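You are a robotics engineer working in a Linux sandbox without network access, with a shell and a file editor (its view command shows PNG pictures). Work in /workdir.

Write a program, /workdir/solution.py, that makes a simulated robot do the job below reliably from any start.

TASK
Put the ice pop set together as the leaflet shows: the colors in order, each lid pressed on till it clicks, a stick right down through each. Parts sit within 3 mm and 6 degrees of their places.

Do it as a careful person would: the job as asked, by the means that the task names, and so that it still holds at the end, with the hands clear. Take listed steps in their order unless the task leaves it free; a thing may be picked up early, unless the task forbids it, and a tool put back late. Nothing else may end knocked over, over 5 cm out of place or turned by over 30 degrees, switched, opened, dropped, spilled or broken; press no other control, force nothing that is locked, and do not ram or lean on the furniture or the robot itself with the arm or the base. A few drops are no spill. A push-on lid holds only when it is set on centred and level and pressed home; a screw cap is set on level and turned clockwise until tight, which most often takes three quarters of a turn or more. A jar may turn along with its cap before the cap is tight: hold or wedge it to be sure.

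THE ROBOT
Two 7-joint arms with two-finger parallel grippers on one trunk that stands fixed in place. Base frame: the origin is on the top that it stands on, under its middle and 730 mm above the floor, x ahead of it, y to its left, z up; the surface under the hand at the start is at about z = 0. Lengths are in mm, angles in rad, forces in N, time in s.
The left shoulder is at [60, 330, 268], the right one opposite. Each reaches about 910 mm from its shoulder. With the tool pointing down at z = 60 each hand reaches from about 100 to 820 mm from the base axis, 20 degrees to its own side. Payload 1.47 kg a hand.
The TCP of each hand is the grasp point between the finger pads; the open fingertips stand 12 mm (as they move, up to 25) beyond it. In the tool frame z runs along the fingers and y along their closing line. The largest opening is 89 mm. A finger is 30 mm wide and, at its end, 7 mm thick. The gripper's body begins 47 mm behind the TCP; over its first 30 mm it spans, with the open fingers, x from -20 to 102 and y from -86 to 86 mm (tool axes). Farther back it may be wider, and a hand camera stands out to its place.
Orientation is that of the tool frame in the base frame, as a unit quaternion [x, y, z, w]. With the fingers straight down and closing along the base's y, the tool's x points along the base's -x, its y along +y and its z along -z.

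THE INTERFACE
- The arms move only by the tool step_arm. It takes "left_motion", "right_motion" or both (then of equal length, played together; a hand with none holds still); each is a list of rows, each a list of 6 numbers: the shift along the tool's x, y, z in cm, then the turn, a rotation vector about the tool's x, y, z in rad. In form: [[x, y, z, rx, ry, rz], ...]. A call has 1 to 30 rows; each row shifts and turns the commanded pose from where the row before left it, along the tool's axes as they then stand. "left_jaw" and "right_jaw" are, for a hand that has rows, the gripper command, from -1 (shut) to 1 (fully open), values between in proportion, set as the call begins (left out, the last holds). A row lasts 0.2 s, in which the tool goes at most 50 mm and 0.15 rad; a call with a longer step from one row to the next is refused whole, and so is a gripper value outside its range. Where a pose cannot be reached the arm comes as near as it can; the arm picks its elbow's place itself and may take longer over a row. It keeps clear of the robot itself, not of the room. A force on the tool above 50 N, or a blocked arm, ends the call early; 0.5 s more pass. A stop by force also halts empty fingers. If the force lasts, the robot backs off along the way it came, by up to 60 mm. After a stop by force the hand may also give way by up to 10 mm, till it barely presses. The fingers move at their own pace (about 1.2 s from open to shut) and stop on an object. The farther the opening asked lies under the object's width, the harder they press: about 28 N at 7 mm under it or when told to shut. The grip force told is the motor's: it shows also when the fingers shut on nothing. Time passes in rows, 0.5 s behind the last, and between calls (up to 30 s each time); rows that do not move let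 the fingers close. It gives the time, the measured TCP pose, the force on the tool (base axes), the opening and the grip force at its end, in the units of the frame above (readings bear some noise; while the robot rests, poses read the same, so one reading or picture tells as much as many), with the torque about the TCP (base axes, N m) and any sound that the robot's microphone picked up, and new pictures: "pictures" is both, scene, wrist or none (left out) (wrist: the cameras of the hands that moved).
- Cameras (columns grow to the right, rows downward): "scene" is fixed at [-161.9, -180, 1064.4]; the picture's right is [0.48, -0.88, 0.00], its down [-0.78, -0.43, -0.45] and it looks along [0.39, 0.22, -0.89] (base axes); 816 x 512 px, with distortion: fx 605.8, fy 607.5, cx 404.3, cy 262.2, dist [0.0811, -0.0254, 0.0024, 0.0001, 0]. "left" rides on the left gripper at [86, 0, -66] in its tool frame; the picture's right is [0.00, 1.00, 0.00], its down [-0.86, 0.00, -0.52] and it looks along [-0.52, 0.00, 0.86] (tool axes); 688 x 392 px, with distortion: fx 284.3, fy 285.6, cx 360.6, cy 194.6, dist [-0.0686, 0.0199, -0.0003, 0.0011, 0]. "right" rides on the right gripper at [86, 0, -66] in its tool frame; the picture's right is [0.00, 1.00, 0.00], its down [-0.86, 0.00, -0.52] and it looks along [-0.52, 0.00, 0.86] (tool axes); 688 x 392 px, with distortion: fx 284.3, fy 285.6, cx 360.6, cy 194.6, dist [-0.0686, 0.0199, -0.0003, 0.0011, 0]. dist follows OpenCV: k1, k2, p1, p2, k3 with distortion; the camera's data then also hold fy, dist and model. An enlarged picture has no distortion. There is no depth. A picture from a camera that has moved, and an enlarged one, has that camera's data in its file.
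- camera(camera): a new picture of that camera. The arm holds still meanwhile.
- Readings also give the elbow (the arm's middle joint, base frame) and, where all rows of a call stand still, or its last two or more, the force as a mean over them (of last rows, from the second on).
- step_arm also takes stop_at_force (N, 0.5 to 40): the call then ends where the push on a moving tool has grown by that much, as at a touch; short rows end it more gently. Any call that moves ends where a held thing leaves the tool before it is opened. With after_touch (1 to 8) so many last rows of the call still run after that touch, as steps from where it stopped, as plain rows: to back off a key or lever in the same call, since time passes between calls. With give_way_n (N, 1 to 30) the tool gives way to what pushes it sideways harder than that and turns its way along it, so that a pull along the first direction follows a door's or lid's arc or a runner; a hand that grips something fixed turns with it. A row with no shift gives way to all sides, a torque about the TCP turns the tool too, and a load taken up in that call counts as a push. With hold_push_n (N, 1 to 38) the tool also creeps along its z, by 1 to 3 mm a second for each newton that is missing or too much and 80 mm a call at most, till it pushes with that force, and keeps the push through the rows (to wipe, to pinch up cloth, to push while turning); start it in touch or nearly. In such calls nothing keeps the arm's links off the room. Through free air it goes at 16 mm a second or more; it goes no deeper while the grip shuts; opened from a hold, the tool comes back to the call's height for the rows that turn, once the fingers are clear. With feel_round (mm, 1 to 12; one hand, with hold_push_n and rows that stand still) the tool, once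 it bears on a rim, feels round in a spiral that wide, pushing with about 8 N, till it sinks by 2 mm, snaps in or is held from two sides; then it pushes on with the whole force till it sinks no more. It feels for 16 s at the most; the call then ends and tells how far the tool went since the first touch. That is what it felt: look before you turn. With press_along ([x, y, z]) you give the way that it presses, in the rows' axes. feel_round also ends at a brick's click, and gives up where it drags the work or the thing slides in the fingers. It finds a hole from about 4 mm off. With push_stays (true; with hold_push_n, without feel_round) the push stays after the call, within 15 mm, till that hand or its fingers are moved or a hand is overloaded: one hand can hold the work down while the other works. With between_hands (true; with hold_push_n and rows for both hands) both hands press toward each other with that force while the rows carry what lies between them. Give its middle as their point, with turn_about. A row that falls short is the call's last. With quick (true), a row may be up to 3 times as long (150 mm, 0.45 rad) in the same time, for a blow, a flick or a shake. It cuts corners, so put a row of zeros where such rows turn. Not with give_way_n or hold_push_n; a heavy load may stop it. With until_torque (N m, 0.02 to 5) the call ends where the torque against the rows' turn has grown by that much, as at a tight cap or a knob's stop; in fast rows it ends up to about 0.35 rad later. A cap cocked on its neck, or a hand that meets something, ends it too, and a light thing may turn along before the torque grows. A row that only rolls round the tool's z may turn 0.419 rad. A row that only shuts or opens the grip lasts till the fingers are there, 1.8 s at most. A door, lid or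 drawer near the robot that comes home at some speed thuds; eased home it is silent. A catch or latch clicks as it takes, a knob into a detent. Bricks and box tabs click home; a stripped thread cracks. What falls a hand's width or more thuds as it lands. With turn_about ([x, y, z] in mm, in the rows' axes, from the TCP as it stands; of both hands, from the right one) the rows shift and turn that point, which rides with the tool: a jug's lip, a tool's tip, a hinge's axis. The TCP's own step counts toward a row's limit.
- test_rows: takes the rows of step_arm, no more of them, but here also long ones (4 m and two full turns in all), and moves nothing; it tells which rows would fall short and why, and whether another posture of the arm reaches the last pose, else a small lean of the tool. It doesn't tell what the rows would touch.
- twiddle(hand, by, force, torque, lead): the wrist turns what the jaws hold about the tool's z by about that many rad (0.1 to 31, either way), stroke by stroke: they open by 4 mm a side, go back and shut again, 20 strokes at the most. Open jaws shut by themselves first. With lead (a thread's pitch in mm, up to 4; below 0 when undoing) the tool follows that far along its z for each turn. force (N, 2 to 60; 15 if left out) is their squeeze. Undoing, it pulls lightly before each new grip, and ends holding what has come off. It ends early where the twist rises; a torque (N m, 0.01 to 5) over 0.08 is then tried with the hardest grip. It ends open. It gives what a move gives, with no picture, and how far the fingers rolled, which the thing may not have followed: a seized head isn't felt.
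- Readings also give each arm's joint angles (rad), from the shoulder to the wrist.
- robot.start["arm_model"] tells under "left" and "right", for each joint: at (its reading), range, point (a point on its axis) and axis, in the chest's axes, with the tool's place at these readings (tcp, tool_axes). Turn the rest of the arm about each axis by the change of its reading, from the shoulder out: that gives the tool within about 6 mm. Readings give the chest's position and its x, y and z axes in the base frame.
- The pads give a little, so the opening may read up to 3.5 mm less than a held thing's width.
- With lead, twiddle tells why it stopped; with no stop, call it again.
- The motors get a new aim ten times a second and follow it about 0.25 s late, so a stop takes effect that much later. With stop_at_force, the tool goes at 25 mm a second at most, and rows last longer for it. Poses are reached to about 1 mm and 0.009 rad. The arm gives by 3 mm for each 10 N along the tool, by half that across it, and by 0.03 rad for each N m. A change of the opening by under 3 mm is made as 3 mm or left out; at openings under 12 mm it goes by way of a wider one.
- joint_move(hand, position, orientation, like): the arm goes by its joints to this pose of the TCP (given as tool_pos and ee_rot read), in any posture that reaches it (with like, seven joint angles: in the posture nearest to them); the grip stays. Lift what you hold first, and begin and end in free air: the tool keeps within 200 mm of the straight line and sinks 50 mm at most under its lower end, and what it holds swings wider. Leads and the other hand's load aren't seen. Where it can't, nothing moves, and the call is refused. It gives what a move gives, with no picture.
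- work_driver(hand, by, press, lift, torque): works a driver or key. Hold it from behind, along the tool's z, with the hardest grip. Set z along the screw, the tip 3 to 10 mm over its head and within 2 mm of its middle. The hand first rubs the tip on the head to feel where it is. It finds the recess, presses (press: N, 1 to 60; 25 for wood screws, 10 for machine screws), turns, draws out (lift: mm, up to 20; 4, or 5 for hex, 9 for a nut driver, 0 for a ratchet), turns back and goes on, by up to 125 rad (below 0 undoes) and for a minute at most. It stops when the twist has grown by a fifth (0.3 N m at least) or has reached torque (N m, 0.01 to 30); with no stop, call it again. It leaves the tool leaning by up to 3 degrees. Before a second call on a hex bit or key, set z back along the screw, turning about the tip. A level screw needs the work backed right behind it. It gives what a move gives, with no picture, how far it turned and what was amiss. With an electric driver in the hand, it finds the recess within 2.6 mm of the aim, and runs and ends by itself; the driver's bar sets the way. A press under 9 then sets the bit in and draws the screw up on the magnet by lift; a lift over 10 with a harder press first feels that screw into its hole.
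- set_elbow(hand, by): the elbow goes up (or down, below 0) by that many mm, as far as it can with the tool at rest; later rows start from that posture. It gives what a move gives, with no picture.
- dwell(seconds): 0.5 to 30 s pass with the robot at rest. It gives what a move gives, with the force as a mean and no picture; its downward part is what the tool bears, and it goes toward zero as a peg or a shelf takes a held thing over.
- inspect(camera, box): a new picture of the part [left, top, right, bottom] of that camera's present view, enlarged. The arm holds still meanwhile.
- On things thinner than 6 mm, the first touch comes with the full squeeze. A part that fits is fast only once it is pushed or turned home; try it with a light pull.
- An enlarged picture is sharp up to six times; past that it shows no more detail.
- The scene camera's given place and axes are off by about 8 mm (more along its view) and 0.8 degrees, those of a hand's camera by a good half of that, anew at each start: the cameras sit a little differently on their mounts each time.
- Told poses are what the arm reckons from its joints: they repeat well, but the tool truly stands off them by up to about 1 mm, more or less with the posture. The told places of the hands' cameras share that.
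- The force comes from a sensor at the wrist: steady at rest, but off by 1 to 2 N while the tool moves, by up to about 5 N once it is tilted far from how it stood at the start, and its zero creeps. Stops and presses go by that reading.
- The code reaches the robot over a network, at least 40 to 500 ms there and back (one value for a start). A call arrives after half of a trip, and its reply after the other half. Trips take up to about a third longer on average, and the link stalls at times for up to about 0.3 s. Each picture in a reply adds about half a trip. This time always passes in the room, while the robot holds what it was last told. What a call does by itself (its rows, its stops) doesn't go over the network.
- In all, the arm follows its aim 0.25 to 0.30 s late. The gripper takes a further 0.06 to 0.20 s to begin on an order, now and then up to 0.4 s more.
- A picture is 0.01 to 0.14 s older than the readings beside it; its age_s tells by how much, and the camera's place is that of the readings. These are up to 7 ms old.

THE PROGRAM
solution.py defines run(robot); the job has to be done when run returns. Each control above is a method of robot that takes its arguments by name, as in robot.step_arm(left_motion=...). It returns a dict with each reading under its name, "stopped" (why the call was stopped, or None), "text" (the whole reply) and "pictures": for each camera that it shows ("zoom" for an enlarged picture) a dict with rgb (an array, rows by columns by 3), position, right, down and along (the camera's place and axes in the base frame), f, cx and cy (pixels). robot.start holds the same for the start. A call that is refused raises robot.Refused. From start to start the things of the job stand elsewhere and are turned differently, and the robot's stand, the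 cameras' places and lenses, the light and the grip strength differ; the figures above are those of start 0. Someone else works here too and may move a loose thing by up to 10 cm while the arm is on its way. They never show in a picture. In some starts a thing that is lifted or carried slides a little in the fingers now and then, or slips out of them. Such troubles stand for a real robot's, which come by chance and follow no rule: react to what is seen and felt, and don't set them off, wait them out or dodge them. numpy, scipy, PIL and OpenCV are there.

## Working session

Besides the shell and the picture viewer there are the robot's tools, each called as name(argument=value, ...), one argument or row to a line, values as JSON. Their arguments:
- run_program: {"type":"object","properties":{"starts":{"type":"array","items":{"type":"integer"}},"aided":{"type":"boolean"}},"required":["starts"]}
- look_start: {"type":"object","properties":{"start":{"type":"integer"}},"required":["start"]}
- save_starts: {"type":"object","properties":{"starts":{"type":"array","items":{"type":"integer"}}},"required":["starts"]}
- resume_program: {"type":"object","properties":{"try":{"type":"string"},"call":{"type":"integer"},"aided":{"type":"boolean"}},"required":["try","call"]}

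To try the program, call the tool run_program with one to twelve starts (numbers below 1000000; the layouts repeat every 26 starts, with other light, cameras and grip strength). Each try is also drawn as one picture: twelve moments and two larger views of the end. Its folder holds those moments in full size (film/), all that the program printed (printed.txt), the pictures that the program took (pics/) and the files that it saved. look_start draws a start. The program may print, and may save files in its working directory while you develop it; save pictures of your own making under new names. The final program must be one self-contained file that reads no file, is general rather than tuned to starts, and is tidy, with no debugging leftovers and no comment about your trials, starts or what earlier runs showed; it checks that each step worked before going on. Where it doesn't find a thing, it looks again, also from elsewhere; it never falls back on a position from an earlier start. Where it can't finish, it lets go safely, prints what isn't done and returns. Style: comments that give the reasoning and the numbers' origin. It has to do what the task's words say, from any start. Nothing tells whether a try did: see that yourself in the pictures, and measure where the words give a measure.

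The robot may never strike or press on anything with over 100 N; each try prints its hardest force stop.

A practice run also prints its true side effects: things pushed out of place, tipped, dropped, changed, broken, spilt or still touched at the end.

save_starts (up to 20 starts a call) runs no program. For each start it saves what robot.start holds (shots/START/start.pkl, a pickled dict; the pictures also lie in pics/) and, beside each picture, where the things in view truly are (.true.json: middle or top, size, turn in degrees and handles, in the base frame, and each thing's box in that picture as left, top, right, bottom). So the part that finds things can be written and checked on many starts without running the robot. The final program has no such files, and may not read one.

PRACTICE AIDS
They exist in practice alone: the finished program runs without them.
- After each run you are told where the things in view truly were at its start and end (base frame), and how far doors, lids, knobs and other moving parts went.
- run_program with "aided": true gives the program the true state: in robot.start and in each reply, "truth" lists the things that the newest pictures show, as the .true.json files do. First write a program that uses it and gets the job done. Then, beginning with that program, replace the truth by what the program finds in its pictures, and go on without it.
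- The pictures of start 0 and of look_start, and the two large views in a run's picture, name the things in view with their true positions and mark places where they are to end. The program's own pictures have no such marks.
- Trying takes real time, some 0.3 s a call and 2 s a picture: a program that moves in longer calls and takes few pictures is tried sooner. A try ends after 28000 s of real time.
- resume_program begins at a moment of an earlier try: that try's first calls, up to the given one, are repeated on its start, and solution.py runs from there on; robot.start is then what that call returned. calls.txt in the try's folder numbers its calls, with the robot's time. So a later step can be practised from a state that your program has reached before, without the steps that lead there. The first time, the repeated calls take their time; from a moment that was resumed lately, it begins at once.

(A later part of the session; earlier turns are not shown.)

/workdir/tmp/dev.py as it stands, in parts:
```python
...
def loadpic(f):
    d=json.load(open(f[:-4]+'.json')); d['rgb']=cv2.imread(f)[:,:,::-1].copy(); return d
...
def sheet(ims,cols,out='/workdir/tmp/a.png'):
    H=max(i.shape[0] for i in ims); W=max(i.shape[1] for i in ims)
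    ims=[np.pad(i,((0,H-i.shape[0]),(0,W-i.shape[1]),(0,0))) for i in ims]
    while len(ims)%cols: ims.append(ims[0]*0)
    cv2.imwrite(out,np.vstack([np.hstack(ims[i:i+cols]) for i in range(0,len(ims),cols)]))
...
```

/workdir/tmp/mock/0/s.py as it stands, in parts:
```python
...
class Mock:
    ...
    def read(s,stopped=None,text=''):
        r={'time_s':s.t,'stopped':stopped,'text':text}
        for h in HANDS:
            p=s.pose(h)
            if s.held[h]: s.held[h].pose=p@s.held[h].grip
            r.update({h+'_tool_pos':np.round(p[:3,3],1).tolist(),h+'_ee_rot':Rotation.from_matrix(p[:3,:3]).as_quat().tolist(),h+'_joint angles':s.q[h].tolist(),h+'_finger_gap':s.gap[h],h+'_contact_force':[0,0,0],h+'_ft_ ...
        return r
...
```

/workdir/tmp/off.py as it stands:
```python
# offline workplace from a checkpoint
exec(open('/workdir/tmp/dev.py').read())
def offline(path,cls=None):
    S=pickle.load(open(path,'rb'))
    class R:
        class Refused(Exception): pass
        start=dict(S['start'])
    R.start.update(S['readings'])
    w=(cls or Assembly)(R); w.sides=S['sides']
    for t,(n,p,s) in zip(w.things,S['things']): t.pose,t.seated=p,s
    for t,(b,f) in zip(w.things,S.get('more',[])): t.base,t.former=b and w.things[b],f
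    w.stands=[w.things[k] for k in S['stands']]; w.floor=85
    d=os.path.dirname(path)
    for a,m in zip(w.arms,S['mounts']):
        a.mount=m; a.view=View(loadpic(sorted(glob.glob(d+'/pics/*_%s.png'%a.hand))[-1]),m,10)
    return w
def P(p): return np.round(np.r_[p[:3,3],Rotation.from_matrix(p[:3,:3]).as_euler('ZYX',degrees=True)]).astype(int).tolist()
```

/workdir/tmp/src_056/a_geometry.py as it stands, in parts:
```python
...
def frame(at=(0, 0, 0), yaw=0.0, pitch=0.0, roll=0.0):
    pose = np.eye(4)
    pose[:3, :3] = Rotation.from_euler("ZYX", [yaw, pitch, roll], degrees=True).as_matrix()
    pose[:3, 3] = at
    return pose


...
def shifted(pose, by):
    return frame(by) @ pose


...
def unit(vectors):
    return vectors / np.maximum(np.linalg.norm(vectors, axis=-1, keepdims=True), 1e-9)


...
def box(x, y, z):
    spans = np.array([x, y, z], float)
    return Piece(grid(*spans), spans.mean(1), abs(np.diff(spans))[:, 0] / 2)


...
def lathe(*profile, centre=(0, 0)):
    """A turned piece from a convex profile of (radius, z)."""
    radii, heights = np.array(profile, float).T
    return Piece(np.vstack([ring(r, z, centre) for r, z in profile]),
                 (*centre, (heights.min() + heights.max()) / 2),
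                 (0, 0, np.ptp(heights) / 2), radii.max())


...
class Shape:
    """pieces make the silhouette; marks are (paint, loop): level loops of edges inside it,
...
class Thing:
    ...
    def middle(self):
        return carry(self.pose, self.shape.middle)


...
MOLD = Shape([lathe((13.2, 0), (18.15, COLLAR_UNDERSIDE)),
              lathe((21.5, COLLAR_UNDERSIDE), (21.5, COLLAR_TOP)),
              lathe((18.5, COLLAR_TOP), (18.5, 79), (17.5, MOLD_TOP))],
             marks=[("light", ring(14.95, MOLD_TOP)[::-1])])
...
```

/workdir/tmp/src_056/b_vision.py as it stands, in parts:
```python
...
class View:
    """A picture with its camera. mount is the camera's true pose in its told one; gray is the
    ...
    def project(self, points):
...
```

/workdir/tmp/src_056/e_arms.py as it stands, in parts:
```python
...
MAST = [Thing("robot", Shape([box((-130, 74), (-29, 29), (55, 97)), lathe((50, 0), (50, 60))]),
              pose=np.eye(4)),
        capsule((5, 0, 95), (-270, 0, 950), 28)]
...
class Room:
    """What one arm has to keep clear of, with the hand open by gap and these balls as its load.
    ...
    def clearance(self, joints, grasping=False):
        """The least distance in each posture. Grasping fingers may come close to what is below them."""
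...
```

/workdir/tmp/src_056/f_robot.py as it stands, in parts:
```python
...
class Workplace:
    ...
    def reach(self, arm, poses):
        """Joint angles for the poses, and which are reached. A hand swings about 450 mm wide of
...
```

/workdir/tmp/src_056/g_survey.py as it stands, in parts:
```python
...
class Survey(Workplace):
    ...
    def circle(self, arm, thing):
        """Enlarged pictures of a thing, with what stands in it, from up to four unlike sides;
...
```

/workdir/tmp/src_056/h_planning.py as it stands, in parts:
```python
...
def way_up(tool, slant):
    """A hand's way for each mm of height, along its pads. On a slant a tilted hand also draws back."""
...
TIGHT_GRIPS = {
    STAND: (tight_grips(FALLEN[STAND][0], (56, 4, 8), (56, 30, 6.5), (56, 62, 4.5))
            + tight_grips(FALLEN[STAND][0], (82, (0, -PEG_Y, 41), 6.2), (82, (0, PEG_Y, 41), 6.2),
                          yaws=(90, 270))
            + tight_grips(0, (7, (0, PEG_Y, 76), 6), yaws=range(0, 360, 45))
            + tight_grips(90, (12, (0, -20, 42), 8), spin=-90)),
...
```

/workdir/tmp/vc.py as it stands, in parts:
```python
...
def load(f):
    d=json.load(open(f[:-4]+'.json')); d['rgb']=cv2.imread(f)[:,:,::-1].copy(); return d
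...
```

View /workdir/tmp/a.png

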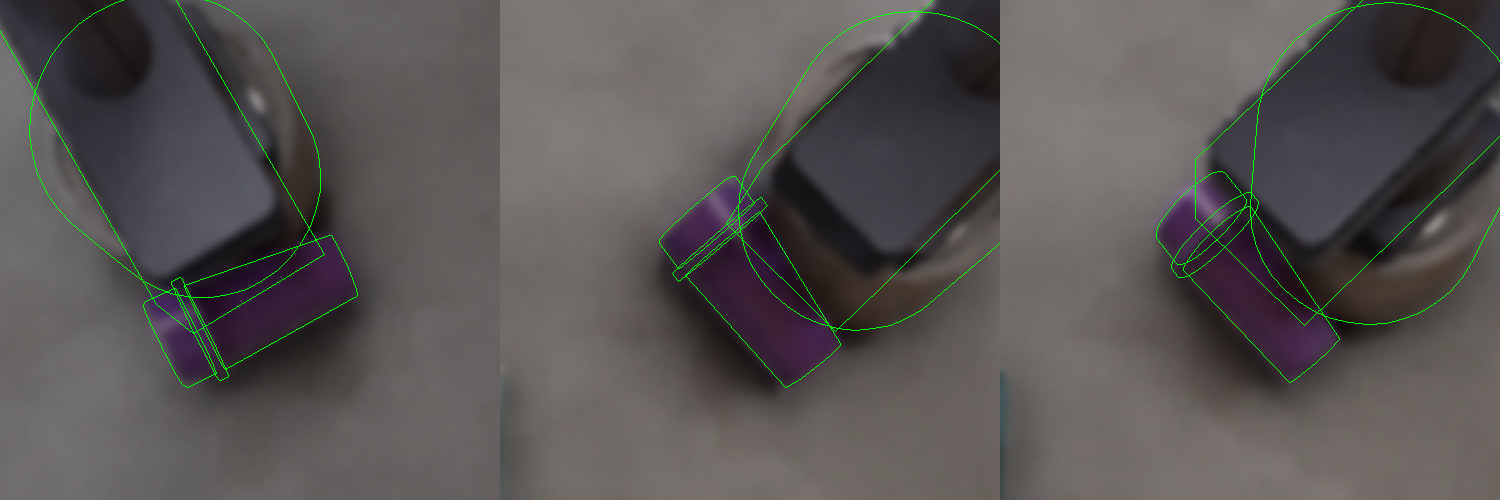

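```bash
cd /workdir && cat > tmp/c107b.py <<'E'
exec(open('/workdir/tmp/off.py').read())
c,pose=pickle.load(open('/workdir/tmp/c107.pkl','rb'))
w=offline(c); m=w.molds[4]; m.former,m.pose=m.pose,pose
d='/workdir/runs/058_start107/pics/'
views=[View(loadpic(d+n+'.png'),w.arms['right' in n].mount,10,robot=MAST,arm=w.arms['right' in n]) for n in ('464_right','472_left','476_left')]
org=[]
for v in views:
    c0=v.project(m.middle[None])[0].astype(int); org.append((max(c0[0]*4-250,0),max(c0[1]*4-300,0)))
from scipy.optimize import least_squares
def tri(ps):
    px=[(np.array(p)-(500*k,0)+org[k])/4-.5 for k,p in enumerate(ps)]
    r=least_squares(lambda X: np.concatenate([v.project(X[None])[0]-p for v,p in zip(views,px)]),[60.,0,80]); print(r.x,r.fun)
tri([(152,272),(788,152),(1210,162)]); tri([(277,207),(888,252),(1312,246)])
for arm in w.arms:
  for g in TIGHT_GRIPS[MOLD]:
    if g.width==80 and g.slant in (0.7,):
        for turn in np.arange(0,360,15):
            tool=pose@frame(yaw=turn)@g.tool
            if tool[2,2]<-.3 and abs(tool[2,1])<.72 and abs(tool[2,1])<0.14 and tool[0,2]<0.1:
                j,r=w.reach(arm,[shifted(tool,h*way_up(tool,g.slant)) for h in (0,15,50,100)])
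                room=w.room(arm,g.opening,[m],floor=0.)
                fx=Room(arm.kinematics,MAST,[],g.opening); 
                print(arm.hand,g.tilt,turn,P(tool),r.astype(int),room.clearance(j,True),fx.clearance(j,True))
E
python tmp/c107b.py
```

```text
[ 68.43 -24.53 100.74] [ 0.95  2.12  0.29  1.29  1.49 -2.73]
[ 70.22  22.67 104.87] [-0.45  0.35  0.37  0.38  0.08 -0.03]
left 0 0 [64, -7, 28, 176, 0, -180] [1 1 1 1] [-46.97 -47.93 -41.7  -46.99] [-46.97 -47.93 -41.7  -46.99]
left 0 300 [72, -8, 23, 163, -59, -173] [1 1 1 1] [-32.06 -27.71 -14.45  19.54] [12.44 12.94 25.75 40.  ]
left 0 315 [70, -8, 25, 168, -44, -177] [1 1 1 1] [-5.13 -6.63 13.34 40.  ] [ 9.25 10.43 22.8  40.  ]
left 0 330 [69, -7, 27, 171, -30, -179] [1 1 1 1] [-20.43  -5.9   20.09  40.  ] [-20.43  -5.9   20.09  40.  ]
left 0 345 [66, -7, 28, 174, -15, -180] [1 1 1 1] [-49.88 -36.95  -6.33  37.43] [-49.88 -36.95  -6.33  37.43]
left 15 0 [57, -6, 31, 176, -15, -180] [1 1 1 1] [-46.01 -44.51 -13.78  30.24] [-46.01 -44.51 -13.78  30.24]
left 15 15 [54, -6, 29, 178, 0, -180] [1 1 1 1] [-37.79 -42.34 -45.75 -48.21] [-37.79 -42.34 -45.75 -48.21]
left 15 315 [68, -7, 32, 166, -59, -176] [1 1 1 1] [-22.47 -23.    -5.55  28.75] [10.73  8.48 21.23 40.  ]
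left 15 330 [64, -6, 33, 171, -45, -179] [1 1 1 1] [ 2.39  2.64 16.2  40.  ] [ 5.58  8.16 16.2  40.  ]
left 15 345 [60, -6, 33, 173, -30, -180] [1 1 1 1] [-26.38 -11.81  12.25  40.  ] [-26.38 -11.81  12.25  40.  ]
left 30 0 [60, -6, 33, 176, -30, -180] [1 1 1 1] [-26.08 -11.52  11.23  40.  ] [-26.08 -11.52  11.23  40.  ]
left 30 15 [57, -6, 32, 177, -15, -180] [1 1 1 1] [-45.36 -43.9  -13.4   30.84] [-45.36 -43.9  -13.4   30.84]
left 30 30 [53, -6, 29, 179, 0, -179] [1 1 1 1] [-37.43 -42.11 -45.71 -48.84] [-37.43 -42.11 -45.71 -48.84]
left 30 330 [68, -7, 33, 170, -60, -178] [1 1 1 1] [-21.92 -21.99  -4.97  29.68] [ 9.51  8.12 20.23 40.  ]
left 30 345 [64, -7, 34, 173, -45, -180] [1 1 1 1] [ 3.49  3.81 15.01 40.  ] [ 5.96  7.68 15.01 40.  ]
left 45 0 [64, -7, 34, 176, -45, -180] [1 1 1 1] [ 5.01  5.21 14.06 40.  ] [ 6.3   7.68 14.06 40.  ]
left 45 15 [60, -6, 33, 177, -30, -180] [1 1 1 1] [-25.7  -11.2   10.92  40.  ] [-25.7  -11.2   10.92  40.  ]
left 45 30 [56, -6, 32, 179, -15, -179] [1 1 1 1] [-45.   -43.52 -13.01  31.53] [-45.   -43.52 -13.01  31.53]
left 45 45 [53, -6, 30, -179, 0, -178] [1 1 1 1] [-37.63 -42.65 -45.59 -47.45] [-37.63 -42.65 -45.59 -47.45]
left 45 345 [68, -7, 33, 173, -60, -179] [1 1 1 1] [-21.48 -20.34  -5.15  30.65] [ 9.05  7.71 19.14 40.  ]
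left 60 0 [68, -7, 33, 176, -60, -180] [1 1 1 1] [-20.92 -18.11  -5.24  31.9 ] [ 8.67  7.69 18.08 40.  ]
left 60 15 [64, -7, 34, 177, -45, -180] [1 1 1 1] [ 6.1   6.89 13.49 40.  ] [ 6.1   7.92 13.49 40.  ]
left 60 30 [60, -6, 33, 179, -30, -179] [1 1 1 1] [-25.45 -10.99  11.4   40.  ] [-25.45 -10.99  11.4   40.  ]
left 60 45 [57, -6, 32, -180, -15, -178] [1 1 1 1] [-45.32 -43.55 -12.53  32.5 ] [-45.32 -43.55 -12.53  32.5 ]
left 60 60 [53, -6, 30, -178, -1, -176] [1 1 1 1] [-38.29 -43.45 -42.9  -41.53] [-38.29 -43.45 -42.9  -41.53]
left -15 285 [78, -10, 15, 159, -59, -169] [1 1 1 1] [-40.31 -32.95 -23.38  11.78] [-7.35 21.92 29.42 40.  ]
left -15 300 [78, -9, 19, 165, -44, -175] [1 1 1 1] [-12.54 -15.59   4.27  40.  ] [-2.13 18.89 28.99 40.  ]
left -15 315 [78, -9, 23, 169, -30, -177] [1 1 1 1] [-12.68   1.81  28.76  40.  ] [-12.68   1.81  28.76  40.  ]
left -15 330 [76, -8, 26, 172, -15, -179] [1 1 1 1] [-40.59 -27.78   2.59  40.  ] [-40.59 -27.78   2.59  40.  ]
left -15 345 [74, -8, 29, 174, 0, -180] [1 1 1 1] [-42.91 -40.65 -49.23 -37.07] [-42.91 -40.65 -49.23 -37.07]
left -30 270 [78, -10, 15, 156, -58, -166] [1 1 1 1] [-40.36 -32.44 -24.59  14.27] [-9.03 22.26 26.59 40.  ]
left -30 285 [79, -10, 19, 163, -44, -172] [1 1 1 1] [-12.61 -15.45   4.64  40.  ] [-3.53 20.48 28.35 40.  ]
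left -30 300 [78, -9, 23, 167, -29, -176] [1 1 1 1] [-11.38   3.02  27.67  40.  ] [-11.38   3.02  27.67  40.  ]
left -30 315 [77, -9, 26, 170, -15, -178] [1 1 1 1] [-38.55 -26.27   3.77  40.  ] [-38.55 -26.27   3.77  40.  ]
left -30 330 [74, -8, 29, 172, 0, -179] [1 1 1 1] [-41.18 -39.98 -44.35 -33.88] [-41.18 -39.98 -44.35 -33.88]
left 0 0 [64, -7, 28, -4, 0, 180] [1 1 1 1] [-25.17 -15.67  -5.    10.27] [-25.17 -15.67  -5.    10.27]
left 0 300 [72, -8, 23, -17, 59, 173] [1 1 1 1] [-40.54 -28.78 -24.99 -22.54] [-40.54 -25.54   9.46  40.  ]
left 0 315 [70, -8, 25, -12, 44, 177] [1 1 1 1] [-15.89 -13.85 -26.38  -7.17] [-11.44   3.56  22.8   40.  ]
left 0 330 [69, -7, 27, -9, 30, 179] [1 1 1 1] [  0.39  -5.14 -13.85  21.13] [ 1.62  8.47 20.09 40.  ]
left 0 345 [66, -7, 28, -6, 15, 180] [1 1 1 1] [-15.81  -2.78  13.74  40.  ] [-15.81  -2.78  13.74  40.  ]
left 15 285 [78, -10, 15, -21, 59, 169] [1 1 1 1] [-48.15 -33.15 -28.08 -27.85] [-48.15 -33.15   1.85  40.  ]
left 15 300 [78, -9, 19, -15, 44, 175] [1 1 1 1] [-23.2  -21.72 -25.43 -11.5 ] [-17.3   -2.3   28.99  40.  ]
left 15 315 [78, -9, 23, -11, 30, 177] [1 1 1 1] [ -8.34 -14.3  -20.38  17.48] [ 6.18 15.38 28.76 40.  ]
left 15 330 [76, -8, 26, -8, 15, 179] [1 1 1 1] [-7.37 -5.78 11.84 40.  ] [-7.37  5.17 23.5  40.  ]
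left 15 345 [74, -8, 29, -6, 0, 180] [1 1 1 1] [-24.04  -9.04   4.47  19.52] [-24.04  -9.04   4.47  19.52]
left 30 270 [78, -10, 15, -24, 58, 166] [1 1 1 1] [-47.82 -32.82 -28.45 -25.67] [-47.82 -32.82   2.18  40.  ]
left 30 285 [79, -10, 19, -17, 44, 172] [1 1 1 1] [-23.74 -22.8  -24.11 -11.58] [-16.85  -1.85  28.35  40.  ]
left 30 300 [78, -9, 23, -13, 29, 176] [1 1 1 1] [ -9.47 -14.54 -19.42  18.02] [ 6.94 17.19 27.67 40.  ]
left 30 315 [77, -9, 26, -10, 15, 178] [1 1 1 1] [-7.55 -6.96 12.39 40.  ] [-7.55  5.84 23.85 40.  ]
left 30 330 [74, -8, 29, -8, 0, 179] [1 1 1 1] [-23.51  -8.52   4.86  19.89] [-23.51  -8.52   4.86  19.89]
left 45 270 [79, -10, 19, -19, 44, 170] [1 1 1 1] [-24.48 -22.43 -24.95  -7.31] [-16.45  -1.45  26.06  40.  ]
left 45 285 [79, -9, 23, -15, 29, 174] [1 1 1 1] [ -9.51 -14.11 -19.44  19.11] [ 7.32 18.63 25.99 40.  ]
left 45 300 [77, -9, 27, -12, 14, 176] [1 1 1 1] [-8.11 -7.02 12.79 40.  ] [-8.11  6.18 21.1  40.  ]
left 45 315 [74, -8, 30, -10, 0, 178] [1 1 1 1] [-23.36  -8.38   5.37  20.81] [-23.36  -8.38   5.37  20.81]
left 60 270 [78, -9, 23, -16, 29, 171] [1 1 1 1] [ -8.53 -13.27 -19.42  19.57] [-0.12 19.42 24.83 40.  ]
left 60 285 [77, -9, 26, -13, 14, 174] [1 1 1 1] [-8.81 -6.1  13.16 40.  ] [-8.81  6.25 17.77 40.  ]
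left 60 300 [74, -8, 30, -11, -1, 176] [1 1 1 1] [-23.58  -8.61   6.36  22.88] [-23.58  -8.61   6.36  22.88]
left -15 0 [57, -6, 31, -4, 15, 180] [1 1 1 1] [-23.96  -6.46   7.94  40.  ] [-23.96  -6.46   7.94  40.  ]
left -15 15 [54, -6, 29, -2, 0, 180] [1 1 1 1] [-29.23 -24.59 -13.75   1.77] [-29.23 -24.59 -13.75   1.77]
left -15 315 [68, -7, 32, -14, 59, 176] [1 1 1 1] [-31.7  -26.32 -23.26 -14.72] [-31.7 -16.7  18.3  40. ]
left -15 330 [64, -6, 33, -9, 45, 179] [1 1 1 1] [ -7.95 -10.55 -22.09   0.99] [-3.9   8.16 16.2  40.  ]
left -15 345 [60, -6, 33, -7, 30, 180] [1 1 1 1] [-4.92  2.5  -7.05 27.97] [-4.92  6.65 12.25 40.  ]
left -30 0 [60, -6, 33, -4, 30, 180] [1 1 1 1] [-4.86  4.71 -5.42 30.64] [-4.86  6.05 11.23 40.  ]
left -30 15 [57, -6, 32, -3, 15, 180] [1 1 1 1] [-23.47  -5.95   8.54  40.  ] [-23.47  -5.95   8.54  40.  ]
left -30 30 [53, -6, 29, -1, 0, 179] [1 1 1 1] [-29.33 -24.64 -13.62   2.22] [-29.33 -24.64 -13.62   2.22]
left -30 330 [68, -7, 33, -10, 60, 178] [1 1 1 1] [-31.34 -24.6  -23.62 -13.34] [-31.34 -16.34  18.66  40.  ]
left -30 345 [64, -7, 34, -7, 45, 180] [1 1 1 1] [ -6.15  -8.71 -20.91   4.39] [-3.47  7.68 15.01 40.  ]
right 0 0 [64, -7, 28, 176, 0, -180] [1 1 1 1] [-46.97 -47.93 -41.7  -46.99] [-46.97 -47.93 -41.7  -46.99]
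right 0 300 [72, -8, 23, 163, -59, -173] [1 1 1 1] [-32.06 -27.71 -14.45  19.54] [12.44 12.94 25.75 40.  ]
right 0 315 [70, -8, 25, 168, -44, -177] [1 1 1 1] [-5.13 -6.63 13.34 40.  ] [ 9.25 10.43 22.8  40.  ]
right 0 330 [69, -7, 27, 171, -30, -179] [1 1 1 1] [-20.43  -5.9   20.09  40.  ] [-20.43  -5.9   20.09  40.  ]
right 0 345 [66, -7, 28, 174, -15, -180] [1 1 1 1] [-49.88 -36.95  -6.33  37.43] [-49.88 -36.95  -6.33  37.43]
right 15 0 [57, -6, 31, 176, -15, -180] [1 1 1 1] [-46.01 -44.5  -13.78  30.24] [-46.01 -44.5  -13.78  30.24]
right 15 15 [54, -6, 29, 178, 0, -180] [1 1 1 1] [-37.79 -42.34 -45.75 -48.21] [-37.79 -42.34 -45.75 -48.21]
right 15 315 [68, -7, 32, 166, -59, -176] [1 1 1 1] [-22.47 -23.    -5.55  28.75] [10.73  8.48 21.23 40.  ]
right 15 330 [64, -6, 33, 171, -45, -179] [1 1 1 1] [ 2.39  2.63 16.2  40.  ] [ 5.58  8.16 16.2  40.  ]
right 15 345 [60, -6, 33, 173, -30, -180] [1 1 1 1] [-26.38 -11.81  12.25  40.  ] [-26.38 -11.81  12.25  40.  ]
right 30 0 [60, -6, 33, 176, -30, -180] [1 1 1 1] [-26.08 -11.52  11.23  40.  ] [-26.08 -11.52  11.23  40.  ]
right 30 15 [57, -6, 32, 177, -15, -180] [1 1 1 1] [-45.36 -43.9  -13.4   30.84] [-45.36 -43.9  -13.4   30.84]
right 30 30 [53, -6, 29, 179, 0, -179] [1 1 1 1] [-37.43 -42.11 -45.71 -48.84] [-37.43 -42.11 -45.71 -48.84]
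right 30 330 [68, -7, 33, 170, -60, -178] [1 1 1 1] [-21.92 -21.99  -4.97  29.68] [ 9.51  8.12 20.23 40.  ]
right 30 345 [64, -7, 34, 173, -45, -180] [1 1 1 1] [ 3.49  3.81 15.01 40.  ] [ 5.96  7.68 15.01 40.  ]
right 45 0 [64, -7, 34, 176, -45, -180] [1 1 1 1] [ 5.01  5.21 14.06 40.  ] [ 6.3   7.68 14.06 40.  ]
right 45 15 [60, -6, 33, 177, -30, -180] [1 1 1 1] [-25.7  -11.2   10.92  40.  ] [-25.7  -11.2   10.92  40.  ]
right 45 30 [56, -6, 32, 179, -15, -179] [1 1 1 1] [-45.   -43.52 -13.01  31.52] [-45.   -43.52 -13.01  31.52]
right 45 45 [53, -6, 30, -179, 0, -178] [1 1 1 1] [-37.63 -42.65 -45.59 -47.45] [-37.63 -42.65 -45.59 -47.45]
right 45 345 [68, -7, 33, 173, -60, -179] [1 1 1 1] [-21.48 -20.34  -5.15  30.65] [ 9.05  7.71 19.14 40.  ]
right 60 0 [68, -7, 33, 176, -60, -180] [1 1 1 1] [-20.92 -18.11  -5.24  31.9 ] [ 8.67  7.69 18.08 40.  ]
right 60 15 [64, -7, 34, 177, -45, -180] [1 1 1 1] [ 6.1   6.89 13.49 40.  ] [ 6.1   7.92 13.49 40.  ]
right 60 30 [60, -6, 33, 179, -30, -179] [1 1 1 1] [-25.45 -10.99  11.4   40.  ] [-25.45 -10.99  11.4   40.  ]
right 60 45 [57, -6, 32, -180, -15, -178] [1 1 1 1] [-45.32 -43.55 -12.53  32.5 ] [-45.32 -43.55 -12.53  32.5 ]
right 60 60 [53, -6, 30, -178, -1, -176] [1 1 1 1] [-38.29 -43.45 -42.9  -41.53] [-38.29 -43.45 -42.9  -41.53]
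right -15 285 [78, -10, 15, 159, -59, -169] [1 1 1 1] [-40.31 -32.95 -23.38  11.78] [-7.35 21.92 29.42 40.  ]
right -15 300 [78, -9, 19, 165, -44, -175] [1 1 1 1] [-12.54 -15.59   4.27  40.  ] [-2.13 18.89 28.99 40.  ]
right -15 315 [78, -9, 23, 169, -30, -177] [1 1 1 1] [-12.68   1.81  28.76  40.  ] [-12.68   1.81  28.76  40.  ]
right -15 330 [76, -8, 26, 172, -15, -179] [1 1 1 1] [-40.59 -27.78   2.59  40.  ] [-40.59 -27.78   2.59  40.  ]
right -15 345 [74, -8, 29, 174, 0, -180] [1 1 1 1] [-42.91 -40.65 -49.23 -37.07] [-42.91 -40.65 -49.23 -37.07]
right -30 270 [78, -10, 15, 156, -58, -166] [1 1 1 1] [-40.36 -32.44 -24.59  14.27] [-9.03 22.26 26.59 40.  ]
right -30 285 [79, -10, 19, 163, -44, -172] [1 1 1 1] [-12.61 -15.45   4.64  40.  ] [-3.53 20.48 28.35 40.  ]
right -30 300 [78, -9, 23, 167, -29, -176] [1 1 1 1] [-11.38   3.02  27.67  40.  ] [-11.38   3.02  27.67  40.  ]
right -30 315 [77, -9, 26, 170, -15, -178] [1 1 1 1] [-38.55 -26.26   3.77  40.  ] [-38.55 -26.26   3.77  40.  ]
right -30 330 [74, -8, 29, 172, 0, -179] [1 1 1 1] [-41.18 -39.98 -44.35 -33.88] [-41.18 -39.98 -44.35 -33.88]
right 0 0 [64, -7, 28, -4, 0, 180] [1 1 1 1] [-25.17 -15.67  -5.    10.27] [-25.17 -15.67  -5.    10.27]
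right 0 300 [72, -8, 23, -17, 59, 173] [1 1 1 1] [-40.54 -28.78 -24.99 -22.54] [-40.54 -25.54   9.46  40.  ]
right 0 315 [70, -8, 25, -12, 44, 177] [1 1 1 1] [-15.89 -13.85 -26.38  -7.17] [-11.44   3.56  22.8   40.  ]
right 0 330 [69, -7, 27, -9, 30, 179] [1 1 1 1] [  0.39  -5.14 -13.85  21.13] [ 1.62  8.47 20.09 40.  ]
right 0 345 [66, -7, 28, -6, 15, 180] [1 1 1 1] [-15.81  -2.78  13.74  40.  ] [-15.81  -2.78  13.74  40.  ]
right 15 285 [78, -10, 15, -21, 59, 169] [1 1 1 1] [-48.15 -33.15 -28.08 -27.85] [-48.15 -33.15   1.85  40.  ]
right 15 300 [78, -9, 19, -15, 44, 175] [1 1 1 1] [-23.2  -21.72 -25.43 -11.5 ] [-17.3   -2.3   28.99  40.  ]
right 15 315 [78, -9, 23, -11, 30, 177] [1 1 1 1] [ -8.34 -14.3  -20.38  17.48] [ 6.18 15.38 28.76 40.  ]
right 15 330 [76, -8, 26, -8, 15, 179] [1 1 1 1] [-7.37 -5.79 11.84 40.  ] [-7.37  5.17 23.5  40.  ]
right 15 345 [74, -8, 29, -6, 0, 180] [1 1 1 1] [-24.04  -9.04   4.47  19.52] [-24.04  -9.04   4.47  19.52]
right 30 270 [78, -10, 15, -24, 58, 166] [1 1 1 1] [-47.82 -32.82 -28.45 -25.67] [-47.82 -32.82   2.18  40.  ]
right 30 285 [79, -10, 19, -17, 44, 172] [1 1 1 1] [-23.74 -22.8  -24.11 -11.58] [-16.85  -1.85  28.35  40.  ]
right 30 300 [78, -9, 23, -13, 29, 176] [1 1 1 1] [ -9.47 -14.54 -19.42  18.02] [ 6.94 17.19 27.67 40.  ]
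right 30 315 [77, -9, 26, -10, 15, 178] [1 1 1 1] [-7.55 -6.96 12.39 40.  ] [-7.55  5.84 23.85 40.  ]
right 30 330 [74, -8, 29, -8, 0, 179] [1 1 1 1] [-23.51  -8.52   4.86  19.89] [-23.51  -8.52   4.86  19.89]
right 45 270 [79, -10, 19, -19, 44, 170] [1 1 1 1] [-24.48 -22.43 -24.95  -7.31] [-16.45  -1.45  26.06  40.  ]
right 45 285 [79, -9, 23, -15, 29, 174] [1 1 1 1] [ -9.51 -14.11 -19.44  19.11] [ 7.33 18.63 25.99 40.  ]
right 45 300 [77, -9, 27, -12, 14, 176] [1 1 1 1] [-8.11 -7.02 12.79 40.  ] [-8.11  6.18 21.1  40.  ]
right 45 315 [74, -8, 30, -10, 0, 178] [1 1 1 1] [-23.36  -8.38   5.37  20.81] [-23.36  -8.38   5.37  20.81]
right 60 270 [78, -9, 23, -16, 29, 171] [1 1 1 1] [ -8.53 -13.27 -19.42  19.57] [-0.12 19.42 24.83 40.  ]
right 60 285 [77, -9, 26, -13, 14, 174] [1 1 1 1] [-8.81 -6.1  13.16 40.  ] [-8.81  6.25 17.77 40.  ]
right 60 300 [74, -8, 30, -11, -1, 176] [1 1 1 1] [-23.58  -8.61   6.36  22.88] [-23.58  -8.61   6.36  22.88]
right -15 0 [57, -6, 31, -4, 15, 180] [1 1 1 1] [-23.96  -6.45   7.94  40.  ] [-23.96  -6.45   7.94  40.  ]
right -15 15 [54, -6, 29, -2, 0, 180] [1 1 1 1] [-29.23 -24.59 -13.75   1.77] [-29.23 -24.59 -13.75   1.77]
right -15 315 [68, -7, 32, -14, 59, 176] [1 1 1 1] [-31.7  -26.32 -23.26 -14.72] [-31.7 -16.7  18.3  40. ]
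right -15 330 [64, -6, 33, -9, 45, 179] [1 1 1 1] [ -7.95 -10.55 -22.09   0.99] [-3.9   8.16 16.2  40.  ]
right -15 345 [60, -6, 33, -7, 30, 180] [1 1 1 1] [-4.92  2.5  -7.05 27.97] [-4.92  6.65 12.25 40.  ]
right -30 0 [60, -6, 33, -4, 30, 180] [1 1 1 1] [-4.86  4.71 -5.42 30.64] [-4.86  6.05 11.23 40.  ]
right -30 15 [57, -6, 32, -3, 15, 180] [1 1 1 1] [-23.47  -5.95   8.54  40.  ] [-23.47  -5.95   8.54  40.  ]
right -30 30 [53, -6, 29, -1, 0, 179] [1 1 1 1] [-29.33 -24.64 -13.62   2.22] [-29.33 -24.64 -13.62   2.22]
right -30 330 [68, -7, 33, -10, 60, 178] [1 1 1 1] [-31.34 -24.6  -23.62 -13.34] [-31.34 -16.34  18.66  40.  ]
right -30 345 [64, -7, 34, -7, 45, 180] [1 1 1 1] [ -6.15  -8.71 -20.91   4.39] [-3.47  7.68 15.01 40.  ]
```

```bash
cd /workdir && python - <<'E'
import cv2,numpy as np
a=cv2.imread('runs/058_start107/film/11_806s.png'); print(a.shape)
H,W=a.shape[:2]
c=a[int(.25*H):int(.55*H),int(.2*W):int(.48*W)]
b=cv2.imread('runs/058_start108/film/11_1647s.png'); d=b[int(.38*H):int(.68*H),int(.62*W):int(.90*W)]
cv2.imwrite('tmp/a.png',cv2.resize(np.hstack([c,d[:c.shape[0]]]),None,fx=4,fy=4,interpolation=cv2.INTER_CUBIC))
E
grep -n "MAST = " -A3 src/e_arms.py
```

```text
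(400, 640, 3)
12:MAST = [Thing("robot", Shape([box((-130, 74), (-29, 29), (55, 97)), lathe((50, 0), (50, 60))]),
13-              pose=np.eye(4)),
14-        capsule((5, 0, 95), (-270, 0, 950), 28)]
15-# An arm's foot, column and shoulder, and the plugs at its back.
```

View /workdir/tmp/a.png

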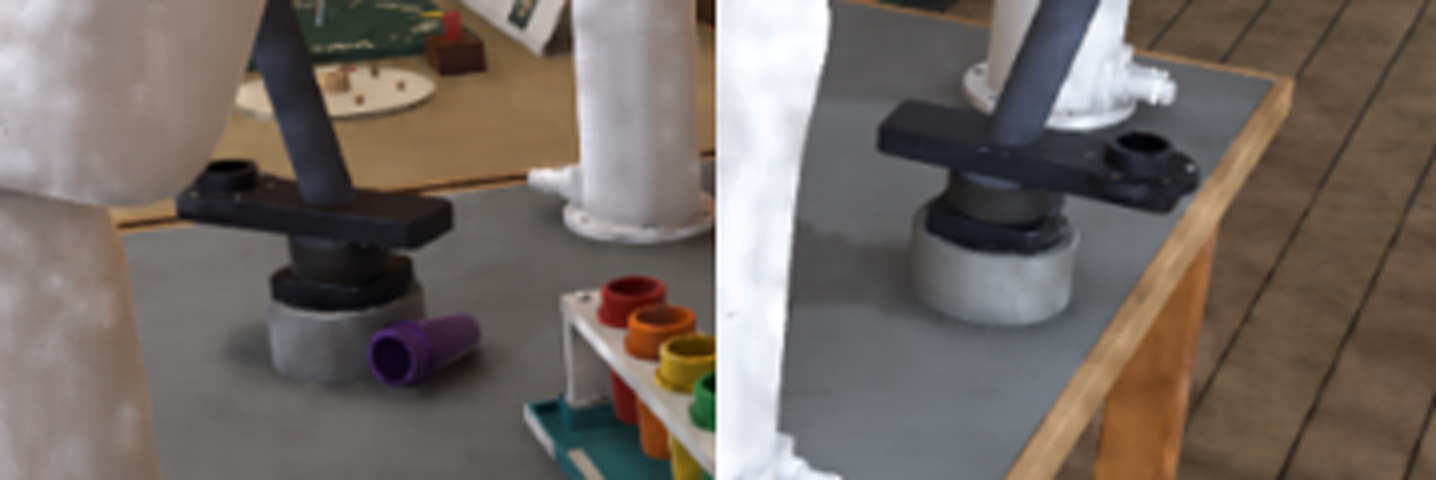

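```bash
cd /workdir && cat > tmp/mastfit.py <<'E'
exec(open('/workdir/tmp/off.py').read())
# the bracket's front end, drawn over wide pictures that show the mast from the side
cands=[]
for d in sorted(glob.glob('/workdir/runs/05[01]*')):
    S=pickle.load(open(d+'/survey.pkl','rb'))
    for f in glob.glob(d+'/pics/*.json'):
        h=f.split('_')[-1][:-5]
        if h not in('left','right'): continue
        j=json.load(open(f)); p=np.array(j['position']); to=np.array([60,0,90])-p
        ang=np.degrees(np.arccos(unit(to)@np.array(j['along'])))
        if ang<42 and p[0]>150 and np.linalg.norm(to)<520: cands.append((unit(to)[2],f,S['mounts'][h=='right']))
cands.sort(key=lambda c:-c[0]); print(len(cands),[round(c[0],2) for c in cands[:8]])
NEW=Shape([box((-130,72),(-27,27),(83,104)),lathe((50,0),(50,60)),lathe((36,60),(36,83))])
ims=[]
for _,f,m in cands[:6]:
    v=View(loadpic(f[:-5]+'.png'),m,10)
    im=np.clip(v.rgb*v.gray*1.6,0,255).astype(np.uint8)[:,:,::-1].copy()
    c0=v.project(np.array([[20,0,60.]]))[0].astype(int)
    big=cv2.resize(im,None,fx=4,fy=4,interpolation=cv2.INTER_CUBIC)
    for pc in NEW.pieces:
        h=cv2.convexHull(((v.project(pc.corners)+.5)*4).astype(np.int32)); cv2.polylines(big,[h],True,(0,255,0),1)
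    for q in (v.project(NEW.pieces[0].corners)+.5)*4: cv2.circle(big,tuple(q.astype(int)),3,(0,0,255),-1)
    y0=max(c0[1]*4-230,0); x0=max(c0[0]*4-230,0); ims.append(big[y0:y0+460,x0:x0+460])
sheet(ims,3)
E
python tmp/mastfit.py
```

```text
73 [np.float64(-0.77), np.float64(-0.77), np.float64(-0.77), np.float64(-0.77), np.float64(-0.77), np.float64(-0.77), np.float64(-0.77), np.float64(-0.78)]
```

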